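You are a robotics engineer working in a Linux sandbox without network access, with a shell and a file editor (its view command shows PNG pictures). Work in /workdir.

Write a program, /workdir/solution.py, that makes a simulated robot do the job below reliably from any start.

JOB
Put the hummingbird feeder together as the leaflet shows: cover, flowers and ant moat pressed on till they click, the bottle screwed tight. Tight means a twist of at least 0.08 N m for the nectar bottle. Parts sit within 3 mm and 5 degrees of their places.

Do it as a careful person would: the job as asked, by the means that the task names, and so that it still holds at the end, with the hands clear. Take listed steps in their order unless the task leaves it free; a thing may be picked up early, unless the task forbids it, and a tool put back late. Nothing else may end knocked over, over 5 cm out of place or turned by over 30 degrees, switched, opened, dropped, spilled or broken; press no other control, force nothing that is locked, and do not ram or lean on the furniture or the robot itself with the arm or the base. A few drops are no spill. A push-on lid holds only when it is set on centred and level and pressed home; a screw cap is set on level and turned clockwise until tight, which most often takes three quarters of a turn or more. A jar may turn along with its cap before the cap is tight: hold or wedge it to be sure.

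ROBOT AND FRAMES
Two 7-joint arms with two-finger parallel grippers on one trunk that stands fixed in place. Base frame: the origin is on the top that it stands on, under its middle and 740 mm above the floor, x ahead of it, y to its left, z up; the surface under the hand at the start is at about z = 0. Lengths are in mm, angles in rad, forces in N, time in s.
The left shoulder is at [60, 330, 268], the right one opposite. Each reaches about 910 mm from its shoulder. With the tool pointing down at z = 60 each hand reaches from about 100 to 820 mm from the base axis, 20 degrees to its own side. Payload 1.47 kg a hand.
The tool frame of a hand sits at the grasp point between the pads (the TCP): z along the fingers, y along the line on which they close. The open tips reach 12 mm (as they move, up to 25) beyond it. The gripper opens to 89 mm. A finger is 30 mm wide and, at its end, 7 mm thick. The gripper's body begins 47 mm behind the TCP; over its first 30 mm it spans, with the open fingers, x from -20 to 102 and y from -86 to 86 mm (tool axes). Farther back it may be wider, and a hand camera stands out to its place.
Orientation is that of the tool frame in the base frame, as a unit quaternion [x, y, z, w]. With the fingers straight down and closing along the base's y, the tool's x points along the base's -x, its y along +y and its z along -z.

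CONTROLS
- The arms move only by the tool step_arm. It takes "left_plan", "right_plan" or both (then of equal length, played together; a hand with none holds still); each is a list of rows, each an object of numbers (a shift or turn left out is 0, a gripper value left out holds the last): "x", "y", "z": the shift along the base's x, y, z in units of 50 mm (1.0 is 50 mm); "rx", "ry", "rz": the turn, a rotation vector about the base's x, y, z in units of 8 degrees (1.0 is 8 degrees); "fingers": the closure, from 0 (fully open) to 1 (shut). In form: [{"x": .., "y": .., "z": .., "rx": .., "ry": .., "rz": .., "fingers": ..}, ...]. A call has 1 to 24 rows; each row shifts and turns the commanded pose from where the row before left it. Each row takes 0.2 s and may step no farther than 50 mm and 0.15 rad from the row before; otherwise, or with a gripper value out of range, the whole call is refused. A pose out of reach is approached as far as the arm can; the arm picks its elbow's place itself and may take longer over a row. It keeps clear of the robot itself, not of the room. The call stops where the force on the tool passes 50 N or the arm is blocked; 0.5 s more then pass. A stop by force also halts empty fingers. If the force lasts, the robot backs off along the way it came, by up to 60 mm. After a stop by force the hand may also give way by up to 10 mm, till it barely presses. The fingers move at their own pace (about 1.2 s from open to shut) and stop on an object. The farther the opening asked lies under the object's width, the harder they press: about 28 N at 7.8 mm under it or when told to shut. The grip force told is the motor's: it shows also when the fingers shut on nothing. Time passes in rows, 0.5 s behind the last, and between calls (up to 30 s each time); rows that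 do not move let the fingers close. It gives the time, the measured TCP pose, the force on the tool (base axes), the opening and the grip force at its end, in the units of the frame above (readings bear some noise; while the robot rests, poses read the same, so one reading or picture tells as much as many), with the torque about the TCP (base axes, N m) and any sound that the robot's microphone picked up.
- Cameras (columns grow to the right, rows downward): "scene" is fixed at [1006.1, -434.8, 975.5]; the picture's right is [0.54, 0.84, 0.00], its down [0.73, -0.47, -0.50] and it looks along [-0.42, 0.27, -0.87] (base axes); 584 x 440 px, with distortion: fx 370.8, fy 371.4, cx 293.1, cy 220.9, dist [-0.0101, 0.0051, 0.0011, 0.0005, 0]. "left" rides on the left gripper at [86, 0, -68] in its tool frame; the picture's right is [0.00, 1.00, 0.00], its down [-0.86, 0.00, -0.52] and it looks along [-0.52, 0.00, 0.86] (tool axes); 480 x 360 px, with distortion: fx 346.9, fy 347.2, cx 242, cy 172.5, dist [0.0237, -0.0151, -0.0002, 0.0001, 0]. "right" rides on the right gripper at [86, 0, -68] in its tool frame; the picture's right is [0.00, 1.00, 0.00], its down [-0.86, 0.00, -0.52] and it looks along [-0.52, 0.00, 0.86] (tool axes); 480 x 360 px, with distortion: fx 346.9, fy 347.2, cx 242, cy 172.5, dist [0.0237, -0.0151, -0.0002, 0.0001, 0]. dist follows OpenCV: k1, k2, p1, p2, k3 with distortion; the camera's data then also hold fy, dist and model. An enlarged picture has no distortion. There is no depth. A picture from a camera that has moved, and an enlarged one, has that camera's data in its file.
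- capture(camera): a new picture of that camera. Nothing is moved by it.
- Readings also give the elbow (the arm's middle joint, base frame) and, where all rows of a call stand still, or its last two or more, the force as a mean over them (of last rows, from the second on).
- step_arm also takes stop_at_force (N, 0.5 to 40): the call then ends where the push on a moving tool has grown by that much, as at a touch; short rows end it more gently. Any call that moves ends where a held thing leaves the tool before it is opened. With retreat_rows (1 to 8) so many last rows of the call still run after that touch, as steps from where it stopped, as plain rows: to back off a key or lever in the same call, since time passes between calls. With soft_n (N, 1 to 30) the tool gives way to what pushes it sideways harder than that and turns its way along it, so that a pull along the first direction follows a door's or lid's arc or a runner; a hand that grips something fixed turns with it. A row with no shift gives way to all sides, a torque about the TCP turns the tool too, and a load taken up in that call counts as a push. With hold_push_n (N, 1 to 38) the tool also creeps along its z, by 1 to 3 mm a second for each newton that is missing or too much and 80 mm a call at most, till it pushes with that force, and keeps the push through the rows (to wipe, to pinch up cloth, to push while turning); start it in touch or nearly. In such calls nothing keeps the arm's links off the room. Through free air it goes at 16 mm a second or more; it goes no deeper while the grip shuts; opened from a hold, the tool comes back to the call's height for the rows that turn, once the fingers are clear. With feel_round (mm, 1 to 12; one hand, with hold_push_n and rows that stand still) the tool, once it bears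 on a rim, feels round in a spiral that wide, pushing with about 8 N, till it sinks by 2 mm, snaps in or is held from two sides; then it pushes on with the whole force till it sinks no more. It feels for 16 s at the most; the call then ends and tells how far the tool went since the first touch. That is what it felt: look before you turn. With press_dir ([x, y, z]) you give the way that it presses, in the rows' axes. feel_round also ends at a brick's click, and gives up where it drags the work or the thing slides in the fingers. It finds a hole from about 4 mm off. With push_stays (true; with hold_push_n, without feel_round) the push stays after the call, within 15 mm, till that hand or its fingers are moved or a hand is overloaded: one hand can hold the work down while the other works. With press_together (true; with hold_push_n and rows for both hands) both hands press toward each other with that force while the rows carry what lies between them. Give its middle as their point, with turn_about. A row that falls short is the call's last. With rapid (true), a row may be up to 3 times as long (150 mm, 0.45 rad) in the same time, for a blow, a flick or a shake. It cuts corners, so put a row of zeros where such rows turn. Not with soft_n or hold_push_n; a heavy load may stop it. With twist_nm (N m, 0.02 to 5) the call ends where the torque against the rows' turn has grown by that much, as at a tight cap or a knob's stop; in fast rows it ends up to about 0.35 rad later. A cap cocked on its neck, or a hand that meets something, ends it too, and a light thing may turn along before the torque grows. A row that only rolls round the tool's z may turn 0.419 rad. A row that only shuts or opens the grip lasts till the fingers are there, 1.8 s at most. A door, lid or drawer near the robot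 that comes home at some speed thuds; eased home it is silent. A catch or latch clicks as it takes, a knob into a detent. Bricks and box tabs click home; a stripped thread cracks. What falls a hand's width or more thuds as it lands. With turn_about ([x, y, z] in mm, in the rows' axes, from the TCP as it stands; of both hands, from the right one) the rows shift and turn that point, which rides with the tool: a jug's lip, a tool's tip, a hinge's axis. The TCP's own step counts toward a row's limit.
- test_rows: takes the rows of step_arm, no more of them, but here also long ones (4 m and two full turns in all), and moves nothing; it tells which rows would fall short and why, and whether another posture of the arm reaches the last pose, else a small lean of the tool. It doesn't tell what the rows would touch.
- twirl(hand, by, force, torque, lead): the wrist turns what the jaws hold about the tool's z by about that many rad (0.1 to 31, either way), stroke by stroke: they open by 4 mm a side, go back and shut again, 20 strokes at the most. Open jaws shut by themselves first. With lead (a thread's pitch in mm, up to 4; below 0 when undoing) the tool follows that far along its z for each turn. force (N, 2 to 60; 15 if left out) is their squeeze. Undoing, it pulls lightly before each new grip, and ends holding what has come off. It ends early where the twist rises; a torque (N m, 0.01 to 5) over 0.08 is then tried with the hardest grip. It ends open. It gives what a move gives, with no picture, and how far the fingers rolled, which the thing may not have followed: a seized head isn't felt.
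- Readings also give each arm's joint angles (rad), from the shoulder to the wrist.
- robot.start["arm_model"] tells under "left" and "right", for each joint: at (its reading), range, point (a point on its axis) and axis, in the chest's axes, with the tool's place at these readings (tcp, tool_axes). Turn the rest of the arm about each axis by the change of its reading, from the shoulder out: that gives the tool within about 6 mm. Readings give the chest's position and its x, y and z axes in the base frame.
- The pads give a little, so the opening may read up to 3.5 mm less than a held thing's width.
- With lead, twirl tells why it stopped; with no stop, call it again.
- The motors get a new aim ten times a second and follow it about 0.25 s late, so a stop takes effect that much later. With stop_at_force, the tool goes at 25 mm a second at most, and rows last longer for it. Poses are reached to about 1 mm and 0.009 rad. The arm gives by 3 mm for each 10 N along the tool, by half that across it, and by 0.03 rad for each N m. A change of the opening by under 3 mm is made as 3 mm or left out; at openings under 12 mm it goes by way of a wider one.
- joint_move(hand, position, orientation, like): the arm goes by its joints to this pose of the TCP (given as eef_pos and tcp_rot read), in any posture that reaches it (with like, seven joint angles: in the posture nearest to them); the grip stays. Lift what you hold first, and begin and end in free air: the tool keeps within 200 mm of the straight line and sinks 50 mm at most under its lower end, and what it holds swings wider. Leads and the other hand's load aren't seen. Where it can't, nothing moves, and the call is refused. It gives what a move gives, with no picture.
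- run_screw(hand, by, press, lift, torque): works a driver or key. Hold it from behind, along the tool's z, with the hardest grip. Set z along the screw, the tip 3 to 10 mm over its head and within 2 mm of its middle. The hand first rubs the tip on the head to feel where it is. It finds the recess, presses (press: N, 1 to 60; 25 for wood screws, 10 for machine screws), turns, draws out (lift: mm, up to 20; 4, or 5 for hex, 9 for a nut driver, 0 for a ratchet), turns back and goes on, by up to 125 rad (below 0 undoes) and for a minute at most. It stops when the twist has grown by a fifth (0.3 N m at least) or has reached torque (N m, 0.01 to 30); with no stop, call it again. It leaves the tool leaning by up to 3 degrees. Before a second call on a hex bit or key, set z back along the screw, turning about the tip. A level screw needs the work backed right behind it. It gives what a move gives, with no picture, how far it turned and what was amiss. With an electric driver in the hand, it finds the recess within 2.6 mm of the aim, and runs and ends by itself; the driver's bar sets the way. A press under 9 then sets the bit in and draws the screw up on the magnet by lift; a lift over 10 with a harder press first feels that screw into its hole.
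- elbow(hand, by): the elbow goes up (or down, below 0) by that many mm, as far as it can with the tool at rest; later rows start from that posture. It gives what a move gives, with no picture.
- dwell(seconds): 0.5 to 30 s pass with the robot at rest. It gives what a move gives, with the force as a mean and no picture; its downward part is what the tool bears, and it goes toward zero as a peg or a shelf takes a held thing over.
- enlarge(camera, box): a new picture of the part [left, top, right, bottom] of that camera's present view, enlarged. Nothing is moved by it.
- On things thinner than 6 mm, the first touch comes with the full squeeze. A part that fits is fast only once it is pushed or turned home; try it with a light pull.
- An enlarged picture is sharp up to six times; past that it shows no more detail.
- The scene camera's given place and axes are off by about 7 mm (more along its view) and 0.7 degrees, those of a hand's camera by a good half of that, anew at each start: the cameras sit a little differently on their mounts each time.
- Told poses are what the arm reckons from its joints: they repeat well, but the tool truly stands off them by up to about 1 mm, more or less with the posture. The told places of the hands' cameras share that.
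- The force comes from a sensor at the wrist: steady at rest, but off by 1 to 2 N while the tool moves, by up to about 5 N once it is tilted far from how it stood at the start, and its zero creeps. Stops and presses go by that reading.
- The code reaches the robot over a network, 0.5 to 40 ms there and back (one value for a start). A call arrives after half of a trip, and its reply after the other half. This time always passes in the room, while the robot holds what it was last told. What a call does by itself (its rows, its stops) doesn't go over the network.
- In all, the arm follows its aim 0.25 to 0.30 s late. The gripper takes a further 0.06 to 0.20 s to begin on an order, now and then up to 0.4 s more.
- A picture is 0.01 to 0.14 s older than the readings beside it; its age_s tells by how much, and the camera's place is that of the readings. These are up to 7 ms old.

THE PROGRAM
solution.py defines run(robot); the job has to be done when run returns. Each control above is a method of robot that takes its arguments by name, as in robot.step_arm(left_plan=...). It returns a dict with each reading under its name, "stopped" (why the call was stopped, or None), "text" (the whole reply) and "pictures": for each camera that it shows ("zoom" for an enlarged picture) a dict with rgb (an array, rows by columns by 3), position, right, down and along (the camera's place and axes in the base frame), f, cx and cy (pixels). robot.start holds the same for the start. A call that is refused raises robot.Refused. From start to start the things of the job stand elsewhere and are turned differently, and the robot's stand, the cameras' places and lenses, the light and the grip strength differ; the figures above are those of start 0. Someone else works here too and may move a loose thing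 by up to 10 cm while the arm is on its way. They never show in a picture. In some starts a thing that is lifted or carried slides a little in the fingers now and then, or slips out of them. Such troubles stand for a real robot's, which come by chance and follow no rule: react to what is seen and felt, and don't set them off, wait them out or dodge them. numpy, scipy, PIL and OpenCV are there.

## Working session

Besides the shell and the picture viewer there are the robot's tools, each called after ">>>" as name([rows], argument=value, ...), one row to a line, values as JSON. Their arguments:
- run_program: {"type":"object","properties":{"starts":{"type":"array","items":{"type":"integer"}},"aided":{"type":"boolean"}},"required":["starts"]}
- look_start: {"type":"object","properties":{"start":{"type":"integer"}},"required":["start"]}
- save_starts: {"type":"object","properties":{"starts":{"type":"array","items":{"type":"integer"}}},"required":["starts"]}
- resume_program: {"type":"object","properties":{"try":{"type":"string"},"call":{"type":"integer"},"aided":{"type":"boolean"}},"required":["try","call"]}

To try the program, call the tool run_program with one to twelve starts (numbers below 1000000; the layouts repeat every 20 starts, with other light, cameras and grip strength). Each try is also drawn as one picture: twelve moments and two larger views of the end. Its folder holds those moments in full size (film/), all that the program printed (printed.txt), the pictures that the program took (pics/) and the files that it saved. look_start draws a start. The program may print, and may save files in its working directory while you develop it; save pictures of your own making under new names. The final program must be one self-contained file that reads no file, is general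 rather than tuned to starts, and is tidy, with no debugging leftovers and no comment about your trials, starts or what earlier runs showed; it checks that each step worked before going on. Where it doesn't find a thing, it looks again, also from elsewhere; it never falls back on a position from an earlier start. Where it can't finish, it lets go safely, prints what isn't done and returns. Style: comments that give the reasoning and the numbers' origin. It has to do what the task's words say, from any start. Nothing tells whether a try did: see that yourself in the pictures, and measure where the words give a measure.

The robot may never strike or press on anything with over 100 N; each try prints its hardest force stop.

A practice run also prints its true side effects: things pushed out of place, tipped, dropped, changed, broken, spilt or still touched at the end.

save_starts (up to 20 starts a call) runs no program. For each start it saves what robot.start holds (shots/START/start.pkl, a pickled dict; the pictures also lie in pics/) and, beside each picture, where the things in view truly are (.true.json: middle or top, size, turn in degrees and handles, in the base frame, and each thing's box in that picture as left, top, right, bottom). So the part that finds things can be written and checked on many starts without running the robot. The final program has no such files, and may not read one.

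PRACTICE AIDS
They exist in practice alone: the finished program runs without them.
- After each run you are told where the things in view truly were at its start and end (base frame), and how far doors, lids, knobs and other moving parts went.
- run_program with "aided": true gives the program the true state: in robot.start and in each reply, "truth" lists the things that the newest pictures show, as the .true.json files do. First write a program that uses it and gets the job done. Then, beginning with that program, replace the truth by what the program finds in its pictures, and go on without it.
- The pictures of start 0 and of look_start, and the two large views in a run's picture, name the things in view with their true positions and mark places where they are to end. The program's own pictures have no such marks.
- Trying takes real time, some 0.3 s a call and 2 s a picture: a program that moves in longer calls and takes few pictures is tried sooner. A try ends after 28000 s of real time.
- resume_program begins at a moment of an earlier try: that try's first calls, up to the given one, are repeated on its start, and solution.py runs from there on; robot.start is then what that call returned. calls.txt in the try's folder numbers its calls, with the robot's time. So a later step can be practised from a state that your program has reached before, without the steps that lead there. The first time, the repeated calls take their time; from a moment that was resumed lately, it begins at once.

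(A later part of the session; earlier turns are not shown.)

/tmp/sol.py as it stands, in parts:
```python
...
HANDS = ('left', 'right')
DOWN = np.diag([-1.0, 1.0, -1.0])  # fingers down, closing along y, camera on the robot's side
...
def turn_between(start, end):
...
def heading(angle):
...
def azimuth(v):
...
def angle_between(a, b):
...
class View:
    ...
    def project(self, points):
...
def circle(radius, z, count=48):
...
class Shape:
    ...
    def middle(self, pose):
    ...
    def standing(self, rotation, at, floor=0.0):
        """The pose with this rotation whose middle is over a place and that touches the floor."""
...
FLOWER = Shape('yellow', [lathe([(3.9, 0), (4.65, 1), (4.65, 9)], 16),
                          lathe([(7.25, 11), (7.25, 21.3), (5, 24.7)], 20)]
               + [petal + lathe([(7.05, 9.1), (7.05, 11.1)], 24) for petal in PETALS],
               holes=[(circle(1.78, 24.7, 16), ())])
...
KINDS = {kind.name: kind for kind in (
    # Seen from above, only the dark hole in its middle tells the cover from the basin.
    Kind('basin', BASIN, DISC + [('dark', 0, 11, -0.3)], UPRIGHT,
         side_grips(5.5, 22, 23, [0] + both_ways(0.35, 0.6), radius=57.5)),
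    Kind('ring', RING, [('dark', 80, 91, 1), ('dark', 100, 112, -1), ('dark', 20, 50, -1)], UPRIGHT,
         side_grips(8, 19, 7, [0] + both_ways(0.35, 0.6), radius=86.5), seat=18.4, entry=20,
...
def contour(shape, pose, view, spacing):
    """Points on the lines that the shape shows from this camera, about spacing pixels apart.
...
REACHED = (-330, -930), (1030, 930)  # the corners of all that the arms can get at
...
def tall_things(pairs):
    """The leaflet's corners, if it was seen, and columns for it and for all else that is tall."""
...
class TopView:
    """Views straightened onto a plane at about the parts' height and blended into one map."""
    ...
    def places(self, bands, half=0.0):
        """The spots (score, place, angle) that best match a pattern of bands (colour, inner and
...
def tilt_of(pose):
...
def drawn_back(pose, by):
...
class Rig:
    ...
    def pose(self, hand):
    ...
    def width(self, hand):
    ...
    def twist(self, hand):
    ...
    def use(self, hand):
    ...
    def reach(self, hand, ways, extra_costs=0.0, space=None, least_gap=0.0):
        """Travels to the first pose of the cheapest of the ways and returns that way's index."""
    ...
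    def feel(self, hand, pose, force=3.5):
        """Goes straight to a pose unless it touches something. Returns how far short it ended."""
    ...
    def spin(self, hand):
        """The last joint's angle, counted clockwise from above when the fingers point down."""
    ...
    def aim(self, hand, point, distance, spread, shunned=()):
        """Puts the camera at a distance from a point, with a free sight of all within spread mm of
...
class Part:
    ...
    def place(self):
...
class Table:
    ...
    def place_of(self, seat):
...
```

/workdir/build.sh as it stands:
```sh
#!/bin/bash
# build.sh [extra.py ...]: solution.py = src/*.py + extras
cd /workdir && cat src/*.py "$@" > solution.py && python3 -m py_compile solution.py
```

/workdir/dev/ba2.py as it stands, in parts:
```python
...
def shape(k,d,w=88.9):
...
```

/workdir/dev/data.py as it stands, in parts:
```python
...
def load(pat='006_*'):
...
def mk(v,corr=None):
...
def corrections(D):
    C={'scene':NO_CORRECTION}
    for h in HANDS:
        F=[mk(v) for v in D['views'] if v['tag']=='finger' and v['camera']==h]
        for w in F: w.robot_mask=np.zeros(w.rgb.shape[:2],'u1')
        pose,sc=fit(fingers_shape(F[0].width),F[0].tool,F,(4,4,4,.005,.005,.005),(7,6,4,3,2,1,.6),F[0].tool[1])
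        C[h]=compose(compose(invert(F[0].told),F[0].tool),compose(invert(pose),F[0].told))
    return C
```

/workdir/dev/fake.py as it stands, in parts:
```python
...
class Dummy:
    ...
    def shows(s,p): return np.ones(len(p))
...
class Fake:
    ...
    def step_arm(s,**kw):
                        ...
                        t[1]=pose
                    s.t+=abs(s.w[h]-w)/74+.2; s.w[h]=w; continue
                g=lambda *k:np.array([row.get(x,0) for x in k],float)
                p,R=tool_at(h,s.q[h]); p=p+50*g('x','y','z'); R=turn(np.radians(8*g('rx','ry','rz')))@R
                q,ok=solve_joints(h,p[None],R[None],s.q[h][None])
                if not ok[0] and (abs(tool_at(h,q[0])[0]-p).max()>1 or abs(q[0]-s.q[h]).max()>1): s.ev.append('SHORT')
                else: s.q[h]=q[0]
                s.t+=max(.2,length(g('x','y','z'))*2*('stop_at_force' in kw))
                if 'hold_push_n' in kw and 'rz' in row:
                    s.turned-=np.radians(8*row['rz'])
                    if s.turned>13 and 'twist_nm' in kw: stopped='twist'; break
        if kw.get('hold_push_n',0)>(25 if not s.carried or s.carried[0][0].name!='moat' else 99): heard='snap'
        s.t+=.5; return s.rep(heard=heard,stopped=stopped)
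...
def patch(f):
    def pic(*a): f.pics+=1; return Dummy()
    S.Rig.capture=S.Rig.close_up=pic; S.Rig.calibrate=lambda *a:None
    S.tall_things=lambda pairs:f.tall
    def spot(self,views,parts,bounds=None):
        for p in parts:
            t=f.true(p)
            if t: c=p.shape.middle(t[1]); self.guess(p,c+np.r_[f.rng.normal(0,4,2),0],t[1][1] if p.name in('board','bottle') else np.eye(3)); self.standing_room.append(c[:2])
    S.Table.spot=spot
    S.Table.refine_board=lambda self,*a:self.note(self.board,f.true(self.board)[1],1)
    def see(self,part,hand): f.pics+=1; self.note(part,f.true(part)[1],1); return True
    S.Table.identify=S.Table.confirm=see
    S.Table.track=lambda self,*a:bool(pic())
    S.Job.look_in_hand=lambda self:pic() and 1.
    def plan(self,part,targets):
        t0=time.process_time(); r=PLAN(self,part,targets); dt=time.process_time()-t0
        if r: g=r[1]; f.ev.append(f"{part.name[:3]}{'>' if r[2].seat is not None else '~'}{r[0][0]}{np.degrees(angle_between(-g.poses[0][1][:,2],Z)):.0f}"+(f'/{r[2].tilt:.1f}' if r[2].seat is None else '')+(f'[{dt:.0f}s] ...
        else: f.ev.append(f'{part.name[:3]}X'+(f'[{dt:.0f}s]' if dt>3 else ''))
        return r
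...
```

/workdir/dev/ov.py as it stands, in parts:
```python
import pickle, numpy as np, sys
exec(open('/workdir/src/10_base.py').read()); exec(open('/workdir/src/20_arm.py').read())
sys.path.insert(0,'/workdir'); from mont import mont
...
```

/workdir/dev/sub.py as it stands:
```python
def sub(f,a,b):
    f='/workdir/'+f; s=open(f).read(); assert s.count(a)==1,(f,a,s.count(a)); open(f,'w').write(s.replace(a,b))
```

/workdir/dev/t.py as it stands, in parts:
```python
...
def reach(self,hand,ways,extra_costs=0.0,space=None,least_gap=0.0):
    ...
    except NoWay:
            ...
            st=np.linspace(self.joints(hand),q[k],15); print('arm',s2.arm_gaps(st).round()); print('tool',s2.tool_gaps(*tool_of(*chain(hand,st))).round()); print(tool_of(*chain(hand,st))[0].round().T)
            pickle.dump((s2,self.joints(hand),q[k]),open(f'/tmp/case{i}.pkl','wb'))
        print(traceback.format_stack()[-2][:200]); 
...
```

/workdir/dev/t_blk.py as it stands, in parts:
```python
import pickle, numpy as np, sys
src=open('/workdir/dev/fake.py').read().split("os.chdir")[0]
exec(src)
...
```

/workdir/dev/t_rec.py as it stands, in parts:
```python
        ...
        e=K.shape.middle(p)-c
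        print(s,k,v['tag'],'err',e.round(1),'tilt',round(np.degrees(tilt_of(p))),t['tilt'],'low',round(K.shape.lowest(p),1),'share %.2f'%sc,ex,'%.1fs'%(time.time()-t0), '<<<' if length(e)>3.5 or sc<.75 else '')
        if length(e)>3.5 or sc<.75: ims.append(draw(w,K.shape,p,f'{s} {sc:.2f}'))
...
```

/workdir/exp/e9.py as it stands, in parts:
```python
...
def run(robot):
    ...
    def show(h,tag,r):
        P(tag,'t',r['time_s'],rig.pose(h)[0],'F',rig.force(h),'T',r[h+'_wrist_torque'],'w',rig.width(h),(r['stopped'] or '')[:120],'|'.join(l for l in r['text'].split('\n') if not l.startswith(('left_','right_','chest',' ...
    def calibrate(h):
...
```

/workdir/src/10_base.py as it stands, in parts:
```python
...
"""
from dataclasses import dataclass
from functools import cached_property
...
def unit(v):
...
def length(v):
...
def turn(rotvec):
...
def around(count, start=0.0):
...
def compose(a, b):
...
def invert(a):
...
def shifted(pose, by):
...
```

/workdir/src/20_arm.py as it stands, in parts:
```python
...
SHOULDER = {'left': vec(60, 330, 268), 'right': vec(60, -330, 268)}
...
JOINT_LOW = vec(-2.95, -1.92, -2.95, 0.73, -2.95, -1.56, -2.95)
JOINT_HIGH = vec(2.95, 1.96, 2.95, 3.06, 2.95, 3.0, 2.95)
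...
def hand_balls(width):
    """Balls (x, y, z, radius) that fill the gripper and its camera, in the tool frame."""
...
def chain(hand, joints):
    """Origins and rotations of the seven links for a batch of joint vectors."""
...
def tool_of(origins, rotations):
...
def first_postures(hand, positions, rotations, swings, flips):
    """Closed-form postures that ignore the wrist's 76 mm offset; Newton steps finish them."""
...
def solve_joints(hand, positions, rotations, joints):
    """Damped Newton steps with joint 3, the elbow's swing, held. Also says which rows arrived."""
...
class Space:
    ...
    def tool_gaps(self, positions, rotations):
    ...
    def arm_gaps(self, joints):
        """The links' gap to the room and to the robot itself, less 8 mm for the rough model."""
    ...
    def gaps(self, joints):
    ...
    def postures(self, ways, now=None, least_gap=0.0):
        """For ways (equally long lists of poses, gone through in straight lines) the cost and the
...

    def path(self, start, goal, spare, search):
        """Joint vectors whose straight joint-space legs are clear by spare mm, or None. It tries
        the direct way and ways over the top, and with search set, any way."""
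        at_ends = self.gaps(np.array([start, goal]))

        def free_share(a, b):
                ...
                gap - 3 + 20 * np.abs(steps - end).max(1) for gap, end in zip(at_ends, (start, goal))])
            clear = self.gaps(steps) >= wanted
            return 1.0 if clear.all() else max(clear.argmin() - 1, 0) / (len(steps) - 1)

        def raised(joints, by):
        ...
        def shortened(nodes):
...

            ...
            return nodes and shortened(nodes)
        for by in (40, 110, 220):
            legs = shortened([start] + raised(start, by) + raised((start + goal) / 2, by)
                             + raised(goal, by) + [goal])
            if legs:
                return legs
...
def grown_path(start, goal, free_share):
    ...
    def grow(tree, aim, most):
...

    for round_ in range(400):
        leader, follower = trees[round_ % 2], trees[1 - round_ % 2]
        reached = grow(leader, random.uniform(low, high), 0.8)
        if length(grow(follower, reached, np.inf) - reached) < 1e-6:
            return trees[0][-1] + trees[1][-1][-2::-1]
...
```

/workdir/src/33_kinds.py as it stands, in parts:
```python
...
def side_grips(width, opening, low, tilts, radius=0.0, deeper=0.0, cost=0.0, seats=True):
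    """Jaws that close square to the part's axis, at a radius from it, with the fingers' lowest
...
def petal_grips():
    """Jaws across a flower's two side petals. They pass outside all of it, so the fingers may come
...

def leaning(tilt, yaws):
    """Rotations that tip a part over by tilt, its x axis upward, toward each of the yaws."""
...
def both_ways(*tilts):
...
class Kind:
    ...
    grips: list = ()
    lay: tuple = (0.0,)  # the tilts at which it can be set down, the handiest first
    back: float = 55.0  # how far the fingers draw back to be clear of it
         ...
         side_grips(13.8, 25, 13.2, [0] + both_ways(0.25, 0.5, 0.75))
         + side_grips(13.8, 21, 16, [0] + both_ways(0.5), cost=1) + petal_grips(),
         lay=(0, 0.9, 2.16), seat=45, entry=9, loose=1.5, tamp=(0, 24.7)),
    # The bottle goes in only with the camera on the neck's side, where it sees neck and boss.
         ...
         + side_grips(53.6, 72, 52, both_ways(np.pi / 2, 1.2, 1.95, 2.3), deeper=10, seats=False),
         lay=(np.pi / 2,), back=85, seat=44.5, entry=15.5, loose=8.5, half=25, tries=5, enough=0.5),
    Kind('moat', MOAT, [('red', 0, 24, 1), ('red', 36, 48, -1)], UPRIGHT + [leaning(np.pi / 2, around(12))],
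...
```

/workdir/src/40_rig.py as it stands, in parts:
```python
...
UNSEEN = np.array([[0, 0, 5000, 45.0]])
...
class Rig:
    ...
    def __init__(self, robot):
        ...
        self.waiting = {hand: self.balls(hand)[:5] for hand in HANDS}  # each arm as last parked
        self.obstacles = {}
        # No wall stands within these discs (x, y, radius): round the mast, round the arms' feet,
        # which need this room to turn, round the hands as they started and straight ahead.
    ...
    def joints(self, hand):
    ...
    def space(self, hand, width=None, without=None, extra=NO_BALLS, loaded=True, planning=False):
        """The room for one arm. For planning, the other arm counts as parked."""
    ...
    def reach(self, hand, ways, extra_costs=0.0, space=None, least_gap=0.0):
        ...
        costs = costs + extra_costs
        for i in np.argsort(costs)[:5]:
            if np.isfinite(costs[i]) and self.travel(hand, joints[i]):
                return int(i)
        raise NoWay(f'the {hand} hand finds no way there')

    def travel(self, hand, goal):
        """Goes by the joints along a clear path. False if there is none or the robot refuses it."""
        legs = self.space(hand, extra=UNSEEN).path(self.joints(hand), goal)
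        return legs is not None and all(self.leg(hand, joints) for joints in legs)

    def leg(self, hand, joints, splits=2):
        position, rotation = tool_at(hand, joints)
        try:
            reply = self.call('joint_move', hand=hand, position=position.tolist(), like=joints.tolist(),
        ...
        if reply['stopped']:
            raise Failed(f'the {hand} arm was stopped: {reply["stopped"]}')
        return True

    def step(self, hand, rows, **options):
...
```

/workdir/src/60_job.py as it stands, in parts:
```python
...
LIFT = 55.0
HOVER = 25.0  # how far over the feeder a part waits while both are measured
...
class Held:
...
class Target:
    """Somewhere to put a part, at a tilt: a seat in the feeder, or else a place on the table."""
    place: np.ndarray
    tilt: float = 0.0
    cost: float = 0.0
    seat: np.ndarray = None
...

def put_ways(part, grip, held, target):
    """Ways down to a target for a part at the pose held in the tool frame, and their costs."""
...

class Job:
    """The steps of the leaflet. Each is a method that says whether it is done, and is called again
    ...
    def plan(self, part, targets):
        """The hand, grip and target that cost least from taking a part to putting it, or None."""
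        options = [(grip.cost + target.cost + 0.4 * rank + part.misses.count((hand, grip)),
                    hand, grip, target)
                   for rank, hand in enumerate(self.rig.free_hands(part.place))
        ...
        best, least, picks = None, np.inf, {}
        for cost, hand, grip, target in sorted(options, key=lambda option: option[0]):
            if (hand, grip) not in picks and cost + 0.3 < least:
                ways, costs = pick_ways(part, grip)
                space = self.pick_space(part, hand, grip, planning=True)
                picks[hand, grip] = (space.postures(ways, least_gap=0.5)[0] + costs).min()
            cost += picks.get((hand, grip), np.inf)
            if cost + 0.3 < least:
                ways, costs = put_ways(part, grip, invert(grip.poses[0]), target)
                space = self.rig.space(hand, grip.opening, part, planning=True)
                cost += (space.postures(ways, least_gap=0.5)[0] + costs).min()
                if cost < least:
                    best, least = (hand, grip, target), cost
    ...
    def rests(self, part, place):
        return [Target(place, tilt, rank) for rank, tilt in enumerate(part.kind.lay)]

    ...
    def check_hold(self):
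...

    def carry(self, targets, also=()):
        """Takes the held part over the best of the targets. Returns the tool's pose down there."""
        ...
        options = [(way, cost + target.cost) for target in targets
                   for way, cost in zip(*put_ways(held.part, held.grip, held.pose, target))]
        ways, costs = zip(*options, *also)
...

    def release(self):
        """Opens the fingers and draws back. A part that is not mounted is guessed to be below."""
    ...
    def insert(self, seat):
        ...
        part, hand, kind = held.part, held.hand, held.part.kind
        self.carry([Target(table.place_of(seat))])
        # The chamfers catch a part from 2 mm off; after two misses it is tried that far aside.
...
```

```bash
cd /workdir/dev && python3 - <<'E'
from sub import sub
sub('src/20_arm.py','''    def path(self, start, goal, spare, search):
        """Joint vectors whose straight joint-space legs are clear by spare mm, or None. It tries
        the direct way and ways over the top, and with search set, any way."""''','''    def path(self, start, goal, trail, spare, search):
        """Joint vectors whose straight joint-space legs are clear by spare mm, or None. It tries
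        the direct way, ways over the top and back along the trail; with search set, any way."""''')
sub('src/20_arm.py','''            clear = self.gaps(steps) >= wanted
            return 1.0 if clear.all() else max(clear.argmin() - 1, 0) / (len(steps) - 1)
''','''            for i in range(0, len(steps), 20):
                clear = self.gaps(steps[i:i + 20]) >= wanted[i:i + 20]
                if not clear.all():
                    return max(i + clear.argmin() - 1, 0) / (len(steps) - 1)
            return 1.0
''')
sub('src/20_arm.py','''        for by in (40, 110, 220):
            legs = shortened([start] + raised(start, by) + raised((start + goal) / 2, by)
                             + raised(goal, by) + [goal])
''','''        for by, back in ((40, []), (110, []), (220, []), (110, trail[::-1])):
            legs = shortened([start] + raised(start, by) + back + raised((start + goal) / 2, by)
                             + raised(goal, by) + [goal])
''')
sub('src/20_arm.py','range(400)','range(300)')
sub('src/40_rig.py','''        for i in np.argsort(costs)[:5]:
            if np.isfinite(costs[i]) and self.travel(hand, joints[i]):
                return int(i)
''','''        order = [int(i) for i in np.argsort(costs) if np.isfinite(costs[i])]
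        for count, spare, search in ((4, 12, False), (1, 12, True), (4, 5, False), (3, 3, True)):
            for i in order[:count]:
                legs = self.space(hand, extra=UNSEEN).path(self.joints(hand), joints[i],
                                                           self.trail[hand][-6:], spare, search)
                if legs and all(self.leg(hand, each) for each in legs):
                    return i
''')
sub('src/40_rig.py','''    def travel(self, hand, goal):
        """Goes by the joints along a clear path. False if there is none or the robot refuses it."""
        legs = self.space(hand, extra=UNSEEN).path(self.joints(hand), goal)
        return legs is not None and all(self.leg(hand, joints) for joints in legs)

    def leg(self, hand, joints, splits=2):
''','''    def leg(self, hand, joints, splits=2):
        """Goes by the joints to a posture. False if the robot refuses that."""
''')
sub('src/40_rig.py','''{reply["stopped"]}')
''','''{reply["stopped"]}')
        self.trail[hand].append(joints)
''')
sub('src/40_rig.py','''        self.obstacles = {}
''','''        self.trail = {hand: [] for hand in HANDS}  # the postures that each arm has gone through
        self.obstacles = {}
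''')
E
cat > fall.sh <<'E'
#!/bin/bash
# fall.sh seed: the fake on all layouts
cd /workdir/dev; python3 -c "import data"; (timeout 570 python3 fake.py 0,1,2,3,4,5,6,7,8,9 $1 > /tmp/a.txt 2>&1 &) ; sleep 2; timeout 560 python3 fake.py 10,11,12,13,14,15,16,17,18,19 $1 > /tmp/b.txt 2>&1; while pgrep -f "fake.py 0,1" >/dev/null; do sleep 1; done; cat /tmp/a.txt /tmp/b.txt | sed 's/"The feeder is assembled."/OK/; s/calls=[0-9]* pics=[0-9]* //' | cut -c1-330
E
chmod +x fall.sh; ./fall.sh 0
```

```text
0 t=237 cpu=21 site=[460. -90.] bas~r0/0.0 rin>r0 cov>r40 flo>l14 flo>l0 floX "the flowers: no hand can take the flower where it lies" flo>l43 "Not done: the flowers, the bottle, the ant moat"
1 t=287 cpu=7 site=[ 450. -144.] rin>r0 cov>r57 flo>r0 flo>r0 flo>r14 flo>r14 botX bot~r112/1.6 bot>r60 moa>r0 OK
2 t=293 cpu=5 site=[220. -60.] bas~r0/0.0 rin>r0 cov>l0 flo>l0 flo>l14 flo>l0 flo>l29 botX bot~l69/1.6 bot>l46 moa>l0 OK
3 t=296 cpu=24 site=[ 325. -165.] bas~r0/0.0 rin>r0 cov>r23 flo>r14 flo>l14 flo>l14 flo>l29 bot>l46 moa>l0 OK
4 t=271 cpu=5 site=[370. 180.] bas~r0/0.0 rin>r0 cov>r0 flo>r14 flo>l0 flo>l14 flo>l0 bot>l46 moa>l0 OK
5 t=278 cpu=6 site=[190. 150.] bas~r0/0.0 rin>r0 cov>r23 flo>l29 flo>l14 flo>l14 flo>l29 bot>l46 moa>l0 OK
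6 t=283 cpu=6 site=[340. 240.] bas~l0/0.0 rin>l0 cov>l23 flo>l29 flo>l0 flo>l14 flo>l14 botX bot~l90/1.6 bot>l60 moa>l0 OK
7 t=295 cpu=6 site=[295. 180.] bas~r0/0.0 rin>r0 cov>r0 flo>l0 flo>l14 flo>l0 flo>l14 botX bot~l69/1.6 bot>l60 moa>l0 OK
8 t=290 cpu=6 site=[476. -63.] rin>l0 cov>l0 floX flo~l88/0.9 flo>l0 flo>l0 flo>l0 flo>l0 botX bot~l112/1.6 bot>l46 moa>l23 OK
9 t=280 cpu=8 site=[ 430. -120.] bas~r0/0.0 rin>r0 cov>l0 flo>l29 flo>l14 flo>l14 flo>l0 bot>l60 moa>l0 OK
10 t=266 cpu=4 site=[413. 233.] rin>l0 cov>l0 flo>l14 flo>l0 flo>l14 flo>l14 botX bot~l90/1.6 bot>l60 moa>l0 OK
11 t=283 cpu=6 site=[422. 135.] rin>r0 cov>r0 flo>r0 flo>r0 flo>r0 flo>l14 botX bot~l90/1.6 bot>l46 moa>r0 OK
12 t=286 cpu=5 site=[ 295. -225.] (moat made up) bas~r0/0.0 rin>r0 cov>r23 flo>r43 flo>r14 flo>l29 flo>l0 bot>l60 moa>l0 OK
13 t=316 cpu=6 site=[340. 225.] bas~l0/0.0 rin>l0 cov>l0 flo>l0 flo>l14 floX "the flowers: no hand can take the flower where it lies" flo>l29 flo~l88/0.9 flo>l43 botX bot~l90/1.6 bot>l60 moa>r23 OK
14 t=279 cpu=4 site=[280. 195.] bas~r0/0.0 rin>r0 cov>r0 flo>l0 flo>l14 flo>l14 flo>l14 bot>l46 moa>l23 OK
15 t=180 cpu=15 site=[235.  30.] bas~r0/0.0 rin>r0 cov>r40 flo>r29 floX "the flowers: no hand can take the flower where it lies" flo>r0 flo>r0 "Not done: the flowers, the bottle, the ant moat"
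16 t=299 cpu=13 site=[355.  30.] bas~r0/0.0 rin>r0 cov>r57 flo>l14 flo>l0 flo>l14 flo>l0 botX bot~r69/1.6 bot>r46 moa>r0 OK
17 t=294 cpu=5 site=[325. 195.] bas~r0/0.0 rin>r0 cov>r0 flo>l0 flo>r14 flo>l0 flo>l29 botX bot~l90/1.6 bot>l46 moa>l0 OK
18 t=189 cpu=227 site=[500. -70.] rin>r0 cov>r57 flo>r0 flo>r0 flo>r0 flo>l14 botX bot~r90/1.6 "the bottle: the right hand finds no way there" "clearing the hands: the right hand finds no way there" "Not done: the bottle, the ant moat"
19 t=282 cpu=6 site=[325. 195.] bas~r0/0.0 rin>r0 cov>r0 flo>l14 flo>l0 flo>l29 flo>l14 botX bot~l90/1.6 bot>l60 moa>l0 OK
```

```bash
cd /workdir/dev && python3 - <<'E'
from sub import sub
sub('src/33_kinds.py','''def leaning(tilt, yaws):''','''def rough_grips(tilt):
    """Jaws round all of a flower that lies at a tilt, at any heading: to get it out of a corner."""
    table = invert(FLOWER.standing(leaning(tilt, [0])[0], np.zeros(3)))
    return [replace(grip, poses=[compose(table, pose) for pose in grip.poses])
            for grip in side_grips(28, 41, 2.5, [0] + both_ways(0.45), cost=4, seats=False)]


def leaning(tilt, yaws):''')
sub('src/10_base.py','import dataclass','import dataclass, replace')
sub('src/33_kinds.py','''cost=1) + petal_grips(),
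         lay=(0, 0.9, 2.16)''','''cost=1)
         + petal_grips() + rough_grips(0.72) + rough_grips(2.16),
         lay=(0, 0.9)''')
sub('src/33_kinds.py','lay=(np.pi / 2,), back','lay=(), back')
sub('src/33_kinds.py','the tilts at which it can be set down, the handiest first','the tilts at which it is handier than as it lay, the best first')
sub('src/60_job.py','''    """Somewhere to put a part, at a tilt: a seat in the feeder, or else a place on the table."""
    place: np.ndarray
    tilt: float = 0.0
''','''    """Somewhere to put a part: a seat in the feeder, or else a place on the table."""
    place: np.ndarray
    tilt: float = 0.0  # None for as it lay
''')
s=open('/workdir/src/60_job.py').read()
a=s.index('def put_ways'); b=s.index('class Job')
s=s[:a]+'''def put_ways(held, target):
    """Ways down to a target with a held part, and their costs."""
    part, axis = held.part, held.pose[1][:, 2]
    if target.tilt is None:
        rotations = [turn(yaw * Z) @ held.origin[1] @ held.pose[1] for yaw in around(16)]
    else:
        across = unit(np.cross(Y, axis))
        jaws_level = np.c_[across, np.cross(axis, across), axis].T @ held.pose[1]
        rotations = [rotation @ jaws_level for tilt in {target.tilt, -target.tilt}
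                     for rotation in leaning(tilt, around(16))]
    gripper, ways, costs = hand_balls(held.grip.opening), [], []
    for rotation in rotations:
        tool = compose(part.shape.standing(rotation, target.place, target.place[2]), invert(held.pose))
        # Where the fingers would meet the table first, the part drops the last few mm.
        drop = np.clip(1.5 - (tool[0][2] + gripper[:, :3] @ tool[1][2] - gripper[:, 3]).min(), 0, 6)
        tool = shifted(tool, drop * Z)
        ways.append([shifted(tool, (part.kind.entry + HOVER) * Z), tool, drawn_back(tool, part.kind.back)])
        # A part whose top leans toward the robot is the easier to take again.
        lean = rotation[:, 2] * (1, 1, 0)
        costs.append(0.1 * drop + 0.5 * (length(lean) + lean @ unit(target.place)))
    return ways, np.array(costs)


'''+s[b:]
open('/workdir/src/60_job.py','w').write(s)
sub('src/60_job.py','''                picks[hand, grip] = (space.postures(ways, least_gap=0.5)[0] + costs).min()
            cost += picks.get((hand, grip), np.inf)
            if cost + 0.3 < least:
                ways, costs = put_ways(part, grip, invert(grip.poses[0]), target)
                space = self.rig.space(hand, grip.opening, part, planning=True)
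                cost += (space.postures(ways, least_gap=0.5)[0] + costs).min()
''','''                costs = costs + space.postures(ways, least_gap=0.5)[0]
                picks[hand, grip] = costs.min(), Held(part, hand, grip, invert(grip.poses[costs.argmin()]),
                                                      grip.width, ways[costs.argmin()][1])
            taking, held = picks.get((hand, grip), (np.inf, None))
            if cost + taking + 0.3 < least:
                ways, costs = put_ways(held, target)
                space = self.rig.space(hand, grip.opening, part, planning=True)
                cost += taking + (space.postures(ways, least_gap=0.5)[0] + costs).min()
''')
sub('src/60_job.py','[Target(place, tilt, rank) for rank, tilt in enumerate(part.kind.lay)]','[Target(place, tilt, rank) for rank, tilt in enumerate((*part.kind.lay, None))]')
sub('src/60_job.py','put_ways(held.part, held.grip, held.pose, target)','put_ways(held, target)')
sub('dev/fake.py',"f'/{r[2].tilt:.1f}'","f'/{r[2].tilt}'+'R'*(g.cost>=4)")
E
python3 fake.py 0,15,13 0 | cut -c1-400; timeout 300 python3 t.py 18 0 1; python3 - <<'E'
import pickle
L=pickle.load(open('layouts.pkl','rb'))
for i in (18,):
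    for t in L[i]: print(i,t[0],t[1],round(t[3],2),t[4])
E
```

```text
0 t=446 calls=324 pics=92 cpu=25 site=[460. -90.] bas~r0/0.0 rin>r0 cov>r40 flo>l14 flo>l0 floX flo~l124/NoneR flo>l43 flo~l124/None flo~r124/None flo~r124/None flo~r124/None flo~r124/None flo~l124/None flo~l88/0.9 flo>l14 botX bot~l90/None bot>l46 moa>l0 "The feeder is assembled."
15 t=317 calls=232 pics=70 cpu=9 site=[235.  30.] bas~r0/0.0 rin>r0 cov>r40 flo>r29 floX flo~l150/NoneR flo>l0 flo>l0 flo~l88/0.9 flo>l0 bot>l46 moa>l0 "The feeder is assembled."
13 t=329 calls=241 pics=73 cpu=8 site=[340. 225.] bas~l0/0.0 rin>l0 cov>l0 flo>l0 flo>l14 floX flo~l150/NoneR flo>l14 flo~l88/0.9 flo>l43 botX bot~l90/None bot>l60 moa>r0 "The feeder is assembled."
NOWAY ['flo>l14', 'botX', 'bot~r90/None'] right ways 17 finite 17 toolgaps [57.62 57.62 57.62 57.62 57.62 57.62 57.62 57.62] at [198.02  78.94  76.39] now [-153.72  -98.08   90.03]
  cost 0.48 q [1.22 0.18 0.   2.31 0.   0.65 1.5 ] gaps [ 8.97 -5.49] [57.65] now [ 2.32 -0.27  0.    2.77  0.    0.64  2.59]
  cost 0.49 q [1.22 0.17 0.   2.32 0.   0.65 1.11] gaps [ 8.97 -5.49] [57.65] now [ 2.32 -0.27  0.    2.77  0.    0.64  2.59]
  cost 0.57 q [1.22 0.16 0.   2.33 0.   0.65 0.71] gaps [ 8.97 -5.49] [57.65] now [ 2.32 -0.27  0.    2.77  0.    0.64  2.59]
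  cost 0.61 q [1.22 0.18 0.   2.3  0.   0.66 1.89] gaps [ 8.97 -5.49] [57.65] now [ 2.32 -0.27  0.    2.77  0.    0.64  2.59]
  cost 0.73 q [1.21 0.16 0.   2.33 0.   0.65 0.31] gaps [ 8.97 -5.49] [57.65] now [ 2.32 -0.27  0.    2.77  0.    0.64  2.59]
arm [ 35.  19.  -8. -35. -62. -66. -49. -24. -11.  10.  35.  55.  62.  73.  93.]
tool [  9.  -3. -24. -35. -28. -41. -56. -47. -34. -30. -10.   3.   0.  -3.  -5.]
[[-154. -141. -126. -108.  -88.  -66.  -42.  -15.   13.   43.   75.  108.  142.  177.  213.]
 [ -98.  -75.  -52.  -29.   -8.   11.   29.   46.   60.   72.   81.   88.   93.   94.   92.]
 [  90.   91.   92.   92.   92.   92.   91.   90.   89.   87.   86.   84.   81.   79.   76.]]
  File "/tmp/sol.py", line 1867, in carry
    choice = self.rig.reach(held.hand, ways, np.array(costs), space, -1)

18 der basin [500 -70  20] 0.0 0
18 erch ring [699 -31  10] 1.48 0
18 der cover [ 911 -180   15] -2.93 0
18 ic flower [221  37  13] 2.29 0
18 ic flower [224 -38  13] 1.52 0
18 ic flower [425  64  13] 0.87 0
18 ic flower [ 179 -206   13] 0.14 0
18 ar bottle [-147 -100   26] -0.28 91
18 ant moat [337   6  28] -1.17 0
18 r leaflet [500 339 133] 0.0 0
18 ing board [ 203 -110   28] 0.0 0
```

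```bash
cd /workdir/dev && python3 - <<'E'
from sub import sub
sub('dev/t.py',"(s2,self.joints(hand),q[k])","(s2,self.joints(hand),q[k],self.trail[hand][-6:])")
sub('src/20_arm.py','''        reached = grow(leader, random.uniform(low, high), 0.8)
''','''        aim = random.uniform(low, high)
        if round_ % 6 > 1:  # mostly plain postures, with the elbow up and the fingers down
            aim[[2, 4, 5]] = 0, 0, np.clip(np.pi - aim[1] - aim[3], JOINT_LOW[5], JOINT_HIGH[5])
        reached = grow(leader, aim, 0.8)
''')
E
timeout 300 python3 t.py 18 0 1 | tail -8 | cut -c1-200; cat > t2.py <<'E'
from data import *
import time
for i in (18,3):
    sp,a,b,*tr=pickle.load(open(f'/tmp/case{i}.pkl','rb')); tr=tr[0] if tr else []
    if tr: print(np.array(tr), tool_of(*chain(sp.hand,np.array(tr)))[0].round(), sp.gaps(np.array(tr)))
    for spare in (12,5,3):
        for search in (0,1):
            t0=time.time(); p=sp.path(a,b,tr,spare,search); print(i,spare,search,p and len(p),round(time.time()-t0,1), p and tool_of(*chain(sp.hand,np.array(p)))[0].round().tolist())
E
python3 t2.py
```

```text
18 12 0 None 0.2 None
18 12 1 None 4.0 None
18 5 0 None 0.2 None
18 5 1 None 3.8 None
18 3 0 None 0.2 None
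18 3 1 6 3.0 [[-213.0, -171.0, 335.0], [-80.0, -106.0, 412.0], [-73.0, -82.0, 418.0], [-24.0, -77.0, 442.0], [114.0, 24.0, 436.0], [213.0, 92.0, 76.0]]
3 12 0 None 0.2 None
3 12 1 None 6.3 None
3 5 0 None 0.2 None
3 5 1 None 6.3 None
3 3 0 None 0.2 None
3 3 1 None 5.9 None
```

```bash
cd /workdir/dev && cat > t2.py <<'E'
from data import *
sp,a,b,*tr=pickle.load(open(f'/tmp/case3.pkl','rb'))
for q1 in (2.13,1.9,1.75,1.6,1.4):
  print('q1',q1)
  for z in (100,200,300,400,500,600):
    row=[]
    for r in (130,160,190,220,250):
        p=SHOULDER['right']*(1,1,0)+r*heading(q1)+z*Z
        R=np.array([turn(y*Z)@DOWN for y in around(12)]); P=np.tile(p,(12,1))
        q,ok=solve_joints('right',P,R,first_postures('right',P,R,np.zeros(12),np.ones(12)))
        if not ok.any(): row.append('     -    '); continue
        row.append('%4.0f/%4.0f '%(sp.arm_gaps(q[ok]).max(),sp.tool_gaps(P,R)[ok].max()))
    print('  z',z,*row)
E
python3 t2.py
```

```text
q1 2.13
  z 100      -          -          -      -16/  14    22/  14 
  z 200 -119/ 127  -102/ 109   -79/  81   -52/  65   -23/  44 
  z 300 -103/ 127   -88/ 110   -70/  88   -49/  65   -26/  44 
  z 400  -78/ 127   -63/ 113   -47/  96   -28/  68    -9/  48 
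  z 500  -40/ 127   -26/ 118   -10/  96     8/  79    -2/  49 
  z 600   22/ 118    37/  95    51/  68    21/  41    -9/  15 
q1 1.9
  z 100      -          -          -      -30/  14    12/  14 
  z 200 -145/ 139  -126/ 114  -100/  85   -70/  55   -38/  26 
  z 300 -127/ 145  -110/ 125   -90/  96   -67/  67   -41/  40 
  z 400  -99/ 145   -83/ 136   -64/ 109   -44/  79   -22/  50 
  z 500  -57/ 153   -41/ 145   -23/ 122    -3/  93    10/  67 
  z 600   12/ 132    29/ 105    48/  78    30/  52     4/  29 
q1 1.75
  z 100      -          -          -      -35/  14     9/  14 
  z 200 -154/ 147  -134/ 119  -107/  92   -76/  64   -43/  36 
  z 300 -136/ 156  -118/ 132   -97/ 104   -73/  76   -46/  50 
  z 400 -107/ 164   -90/ 144   -71/ 117   -49/  91   -26/  71 
  z 500  -63/ 167   -46/ 159   -27/ 133    -7/ 112    15/  93 
  z 600    9/ 139    27/ 113    46/  90    49/  70    28/  53 
q1 1.6
  z 100      -          -          -      -36/  14     9/  14 
  z 200 -157/ 155  -137/ 129  -110/ 103   -78/  77   -44/  58 
  z 300 -138/ 167  -120/ 141   -99/ 116   -74/  95   -48/  79 
  z 400 -109/ 176   -92/ 156   -72/ 134   -51/ 117   -27/ 101 
  z 500  -64/ 183   -47/ 172   -28/ 154    -7/ 138    15/ 122 
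  z 600    9/ 149    27/ 128    45/ 110    60/  95    59/  80 
q1 1.4
  z 100      -          -          -      -46/  14    -2/  14 
  z 200 -166/ 159  -146/ 140  -119/ 118   -87/  98   -54/  80 
  z 300 -147/ 182  -129/ 161  -108/ 145   -84/ 134   -57/ 123 
  z 400 -118/ 197  -101/ 178   -82/ 165   -60/ 155   -37/ 145 
  z 500  -74/ 206   -57/ 195   -38/ 185   -18/ 176     4/ 167 
  z 600   -2/ 167    16/ 153    36/ 142    57/ 132    77/ 124 
```

```bash
cd /workdir/dev && python3 - <<'E'
from sub import sub
sub('src/60_job.py','Target(place, tilt, rank)','Target(place, tilt, 3 * rank)')
E
./fall.sh 1 | grep -v "^[0-9]* t=[23][0-9][0-9] cpu=[0-9] [^\"]*OK$"; ./fall.sh 2 | grep -v "^[0-9]* t=[23][0-9][0-9] cpu=[0-9] [^\"]*OK$"
```

```text
0 t=386 cpu=18 site=[ 445. -120.] bas~r0/0.0 rin>r0 cov>r40 flo>l14 flo>l0 floX flo~l124/NoneR flo~r124/0.9 flo~r88/0.9 flo>r0 flo>r14 botX bot~l90/None bot>l46 moa>l0 OK
1 t=308 cpu=10 site=[ 450. -144.] rin>r0 cov>r57 flo>r0 flo>r0 flo>r14 flo>r14 botX bot~l90/None bot>r60 moa>r0 OK
3 t=320 cpu=16 site=[ 340. -180.] bas~r0/0.0 rin>r0 cov>r23 flo>r14 flo>l14 flo>l14 flo>l29 botX bot~l90/None bot>l60 moa>l0 OK
13 t=350 cpu=10 site=[325. 225.] bas~l0/0.0 rin>l0 cov>l0 flo>l0 flo>l14 floX flo~l98/NoneR flo>l14 flo~r88/0.9 flo>r29 botX bot~l90/None bot>l60 moa>r0 OK
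16 t=299 cpu=16 site=[355.  30.] bas~r0/0.0 rin>r0 cov>r57 flo>l14 flo>l0 flo>l14 flo>l0 botX bot~r112/None bot>r60 moa>r0 OK
0 t=350 cpu=25 site=[ 445. -105.] bas~r0/0.0 rin>r0 cov>r40 flo>l14 flo>l0 floX flo~l124/NoneR flo>l0 flo~l88/0.9 flo>l14 botX bot~l90/None bot>l46 moa>l0 OK
3 t=292 cpu=10 site=[ 340. -180.] bas~r0/0.0 rin>r0 cov>r23 flo>l0 flo>l14 flo>l14 flo>l14 bot>l46 moa>l0 OK
15 t=327 cpu=10 site=[235.  30.] bas~r0/0.0 rin>r0 cov>r40 flo>r29 floX flo~l150/NoneR flo>l0 flo>l0 flo~l88/0.9 flo>r0 bot>l46 moa>l0 OK
16 t=198 cpu=207 site=[355.  30.] bas~r0/0.0 rin>r0 cov>r57 flo>l14 flo>l0 flo>l14 flo>l0 botX bot~r69/None "the bottle: the right hand finds no way there" "clearing the hands: the right hand finds no way there" "Not done: the bottle, the ant moat"
```

```bash
cd /workdir/dev && python3 - <<'E'
from sub import sub
s=open('/workdir/src/60_job.py').read()
a=s.index('    def carry('); b=s.index('    def release(')
s=s[:a]+'''    def carry(self, ways, costs):
        """Takes the held part to the top of the best of the ways, and returns that way's bottom."""
        held = self.held
        self.rig.use(held.hand)
        space = self.rig.space(held.hand, held.grip.opening, loaded=False)
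        choice = self.rig.reach(held.hand, ways, costs, space, -1)
        self.check_hold()
        return ways[choice][1]

    def put_down(self, targets):
        """Sets the held part on the table, if need be back where it came from."""
        held = self.held
        try:
            goal = self.carry(*put_ways(held, targets))
        except NoWay:
            goal = self.carry([[shifted(held.origin, LIFT * Z), held.origin]], 0)
        self.rig.feel(held.hand, goal)
        self.release()

'''+s[b:]
a=s.index('def put_ways'); b=s.index('class Job')
s=s[:a]+'''def put_rotations(held, tilt):
    """The rotations in which a held part can be put down at a tilt, or without one as it lay."""
    if tilt is None:
        return [turn(yaw * Z) @ held.origin[1] @ held.pose[1] for yaw in around(16)]
    axis = held.pose[1][:, 2]
    across = unit(np.cross(Y, axis))
    jaws_level = np.c_[across, np.cross(axis, across), axis].T @ held.pose[1]
    return [rotation @ jaws_level for each in {tilt, -tilt} for rotation in leaning(each, around(16))]


def put_ways(held, targets):
    """Ways down to the targets with a held part and back without it, and their costs."""
    kind, gripper, ways, costs = held.part.kind, hand_balls(held.grip.opening), [], []
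    for target in targets:
        for rotation in put_rotations(held, target.tilt):
            lying = kind.shape.standing(rotation, target.place, target.place[2])
            tool = compose(lying, invert(held.pose))
            # Where the fingers would meet the table first, the part drops the last few mm.
            lowest = (tool[0][2] + gripper[:, :3] @ tool[1][2] - gripper[:, 3]).min()
            drop = np.clip(1.5 - lowest, 0, 6)
            tool = shifted(tool, drop * Z)
            ways.append([shifted(tool, (kind.entry + HOVER) * Z), tool, drawn_back(tool, kind.back)])
            # A part whose top leans toward the robot is the easier to take again.
            lean = rotation[:, 2] * (1, 1, 0)
            costs.append(target.cost + 0.1 * drop + 0.5 * (length(lean) + lean @ unit(target.place)))
    return ways, np.array(costs)


'''+s[b:]
s=s.replace('self.carry([Target(table.place_of(seat))])','self.carry(*put_ways(held, [Target(table.place_of(seat))]))')
open('/workdir/src/60_job.py','w').write(s)
sub('src/60_job.py','''        options = [(grip.cost + target.cost + 0.4 * rank + part.misses.count((hand, grip)),
                    hand, grip, target)''','''        options = [(grip.cost + 0.4 * rank + part.misses.count((hand, grip)), hand, grip, target)''')
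sub('src/60_job.py','''key=lambda option: option[0]):
            if (hand, grip) not in picks and cost + 0.3 < least:''','''key=lambda each: each[0] + each[3].cost):
            if cost + target.cost + 0.3 > least:
                break  # no later option can be much better
            if (hand, grip) not in picks:''')
sub('src/60_job.py','''picks.get((hand, grip), (np.inf, None))
            if cost + taking + 0.3 < least:
                ways, costs = put_ways(held, target)''','''picks[hand, grip]
            if cost + target.cost + taking + 0.3 < least:
                ways, costs = put_ways(held, [target])''')
E
cat > ../exp/dev.py <<'E'


# ---- development layer: logs and overlays only
def _dev():
    import os, sys, time, pickle, resource, traceback, builtins
    np.set_printoptions(precision=1, suppress=True, linewidth=250)
    G = globals(); log = open('log.txt', 'w'); st = dict(t=0, n=0, truth=[], k=0, fit=None); os.makedirs('ov', exist_ok=True); store = open('views.pkl', 'wb')
    def P(*a): builtins.print('%5.1f' % st['t'], *a, file=log, flush=True)
    def pr(*a): P('PRINT', *a); builtins.print('%.0f' % st['t'], *a)
    G['print'] = pr
    def wrap(cls, name):
        def deco(f):
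            old = getattr(cls, name) if cls else G[name]
            new = lambda *a, **k: f(old, *a, **k)
            setattr(cls, name, new) if cls else G.__setitem__(name, new)
        return deco
    def where():
        f, names = sys._getframe(3), []
        while f and len(names) < 3:
            if f.f_code.co_name not in ('<lambda>', '_', 'step', '<genexpr>'): names.append(f.f_code.co_name)
            f = f.f_back
        return '<'.join(names)
    def keep(v):
        if not hasattr(v, 'id'):
            v.id = st['k'] = st['k'] + 1
            d = {k: x for k, x in v.__dict__.items() if k not in ('logs', 'tints', 'robot_mask', 'rgb')}; d['png'] = cv2.imencode('.png', v.rgb)[1]; d['truth'] = st['truth']; d['t'] = st['t']; d['where'] = where()
            pickle.dump(('view', d), store); store.flush()
        return v
    def overlay(view, shape, pose, name, text):
        im = np.ascontiguousarray(view.rgb[:, :, ::-1]).copy(); im[view.robot_mask > 0] = im[view.robot_mask > 0] * 0.75 + (40, 10, 0)
        loc = contour(shape, pose, view, 5)[0]; W = pose[0] + loc @ pose[1].T
        for u, ok in zip(view.project(W), view.shows(W)):
            if abs(u).max() < 3000: cv2.circle(im, tuple(np.round(u * 8).astype(int).tolist()), 8, (0, 255, 0) if ok else (255, 0, 0), -1, shift=3)
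        cv2.putText(im, text, (4, 20), 0, .6, (0, 255, 255), 2); cv2.imwrite('ov/%03d_%s.jpg' % (view.id, name), im)
        pickle.dump(('fit', dict(id=view.id, name=name, pose=pose, text=text, mask=np.packbits(view.robot_mask))), store); store.flush()
    def against(part, pose):
        c = part.shape.middle(pose); L = [t for t in st['truth'] if part.name in t['name']]
        if not L: return ''
        t = min(L, key=lambda t: length(t['centre'] - c)); return 'err %s tilt %s' % (c - t['centre'], t['tilt'])
    @wrap(Rig, 'call')
    def _(old, self, control, **k):
        try: r = old(self, control, **k)
        except self.robot.Refused as e: P('REFUSED', control, where(), str(e)[:200]); raise
        st['t'] = r.get('time_s', st['t']); st['n'] += 1; st['truth'] = r.get('truth') or st['truth']
        if control in ('capture', 'enlarge'):
            if r.get('heard'): P('HEARD', r['heard'])
            return r
        h = k.get('hand') or [x for x in k if 'plan' in x][0][:-5]; at, R = self.pose(h)
        extra = '|'.join(l for l in r['text'].split('\n') if not l.startswith(('left_', 'right_', 'chest', 'time_s', 'truth', 'stopped')) and 'joints allow' not in l)[:200]
        P('  #%d' % st['n'], where(), h[0], at, 'tilt %.0f' % np.degrees(angle_between(R[:, 2], -Z)), 'F', np.array(r[h + '_force']), 'Tz', self.twist(h), 'w', self.width(h), 'q7 %.2f' % self.spin(h), k.get('hold_push_n', ''), ('STOP ' + r['stopped'][:110]) if r['stopped'] else '', extra)
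        return r
    @wrap(Rig, 'view_of')
    def _(old, *a): return keep(old(*a))
    @wrap(Rig, 'calibrate')
    def _(old, self, hand):
        b = self.calibration[hand]; old(self, hand)
        if b != self.calibration[hand]: P('calib', hand, self.correction[hand][0], '%.2f' % self.calibration[hand])
    @wrap(Table, 'accept')
    def _(old, self, part, pose, share, view):
        w = where().split('<')[0]; w = sys._getframe(2).f_code.co_name
        P('SEE', w, part.name, 'v%d' % view.id, part.shape.middle(pose), 'tilt %.1f' % np.degrees(tilt_of(pose)), 'low %.1f' % part.shape.lowest(pose), 'share %.2f' % share, against(part, pose), 'LOW' if share <= part.kind.enough else '')
        overlay(view, part.shape, pose, w + '_' + part.name, '%.0fs %s %.2f' % (st['t'], w, share)); return old(self, part, pose, share, view)
    @wrap(None, 'fit')
    def _(old, shape, pose, views, *a, **k):
        r = old(shape, pose, views, *a, **k); st['fit'] = ((st['fit'] or [])[-1:] + [(r, views[-1])]); return r
    @wrap(Job, 'look_in_hand')
    def _(old, self):
        b = self.held.pose; share = old(self); h = self.held; v = st['fit'][-1][1]; pose = compose(v.tool, h.pose)
        P('HAND', h.part.name, 'v%d' % v.id, 'd', h.part.shape.middle(h.pose) - h.part.shape.middle(b), np.degrees(turn_between(b[1], h.pose[1])), 'shares', ['%.2f' % f[0][1] for f in st['fit']], against(h.part, pose))
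        overlay(v, h.part.shape, pose, 'hand_' + h.part.name, '%.0fs hand %.2f' % (st['t'], share)); return share
    @wrap(Table, 'spot')
    def _(old, self, views, parts, *a):
        old(self, views, parts, *a)
        for p in parts: P('SPOT', p.name, p.pose and p.place, 'v%d' % views[-1].id)
        P('leaflet', None if self.leaflet is None else self.leaflet.round().tolist(), 'tall', len(self.rig.obstacles['tall']))
    @wrap(Table, 'refine_board')
    def _(old, self, *a): old(self, *a); P('BOARD', self.board.place, '%.0f' % np.degrees(azimuth(self.board.pose[1][:, 0])), ['%.2f' % f[0][1] for f in st['fit']])
    @wrap(Job, 'plan')
    def _(old, self, part, targets):
        t0 = time.process_time(); r = old(self, part, targets)
        P('PLAN', part.name, r and (r[0], 'grip %d' % part.kind.grips.index(r[1]), r[2].place, r[2].tilt, r[2].seat is not None), 'cpu %.1f' % (time.process_time() - t0)); return r
    @wrap(Job, 'run')
    def _(old, self):
        try: old(self)
        except Exception: P(traceback.format_exc()); raise
        finally: P('END cpu %.0f' % time.process_time(), 'MB', resource.getrusage(0).ru_maxrss // 1024)
_dev()
E
python3 fake.py 16 2 | cut -c1-500; df -h /workdir | tail -1; free -m; cat > t2.py <<'E'
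from data import *
import resource, time
D=load('006_start3')[3]; C=corrections(D); W=[mk(v,C[v['camera']]) for v in D['views'] if v['tag'][:4]=='pair']; del D
print(resource.getrusage(0).ru_maxrss//1024); t0=time.process_time()
l,c=tall_things(list(zip(W[::2],W[1::2]))); print(resource.getrusage(0).ru_maxrss//1024,time.process_time()-t0)
top=TopView(W,l,*REACHED); [top.places(k.pattern,k.half) for k in KINDS.values()];print(resource.getrusage(0).ru_maxrss//1024,time.process_time()-t0)
E
python3 t2.py
```

```text
16 t=331 calls=238 pics=73 cpu=30 site=[355.  30.] bas~r0/0.0 rin>r0 cov>r57 flo>l14 flo>l0 flo>l14 flo>l0 botX bot~r69/None "the bottle: the right hand finds no way there" bot~l90/None bot>l46 moa>l0 "The feeder is assembled."
/dev/vda        252G  2.2G   80G   3% /
               total        used        free      shared  buff/cache   available
Mem:            3984         332        3620          13         252        3652
Swap:              0           0           0
119
170 0.788630752
223 3.658344079
```

```bash
cd /workdir && ./build.sh exp/dev.py
```

```text
(no output)
```

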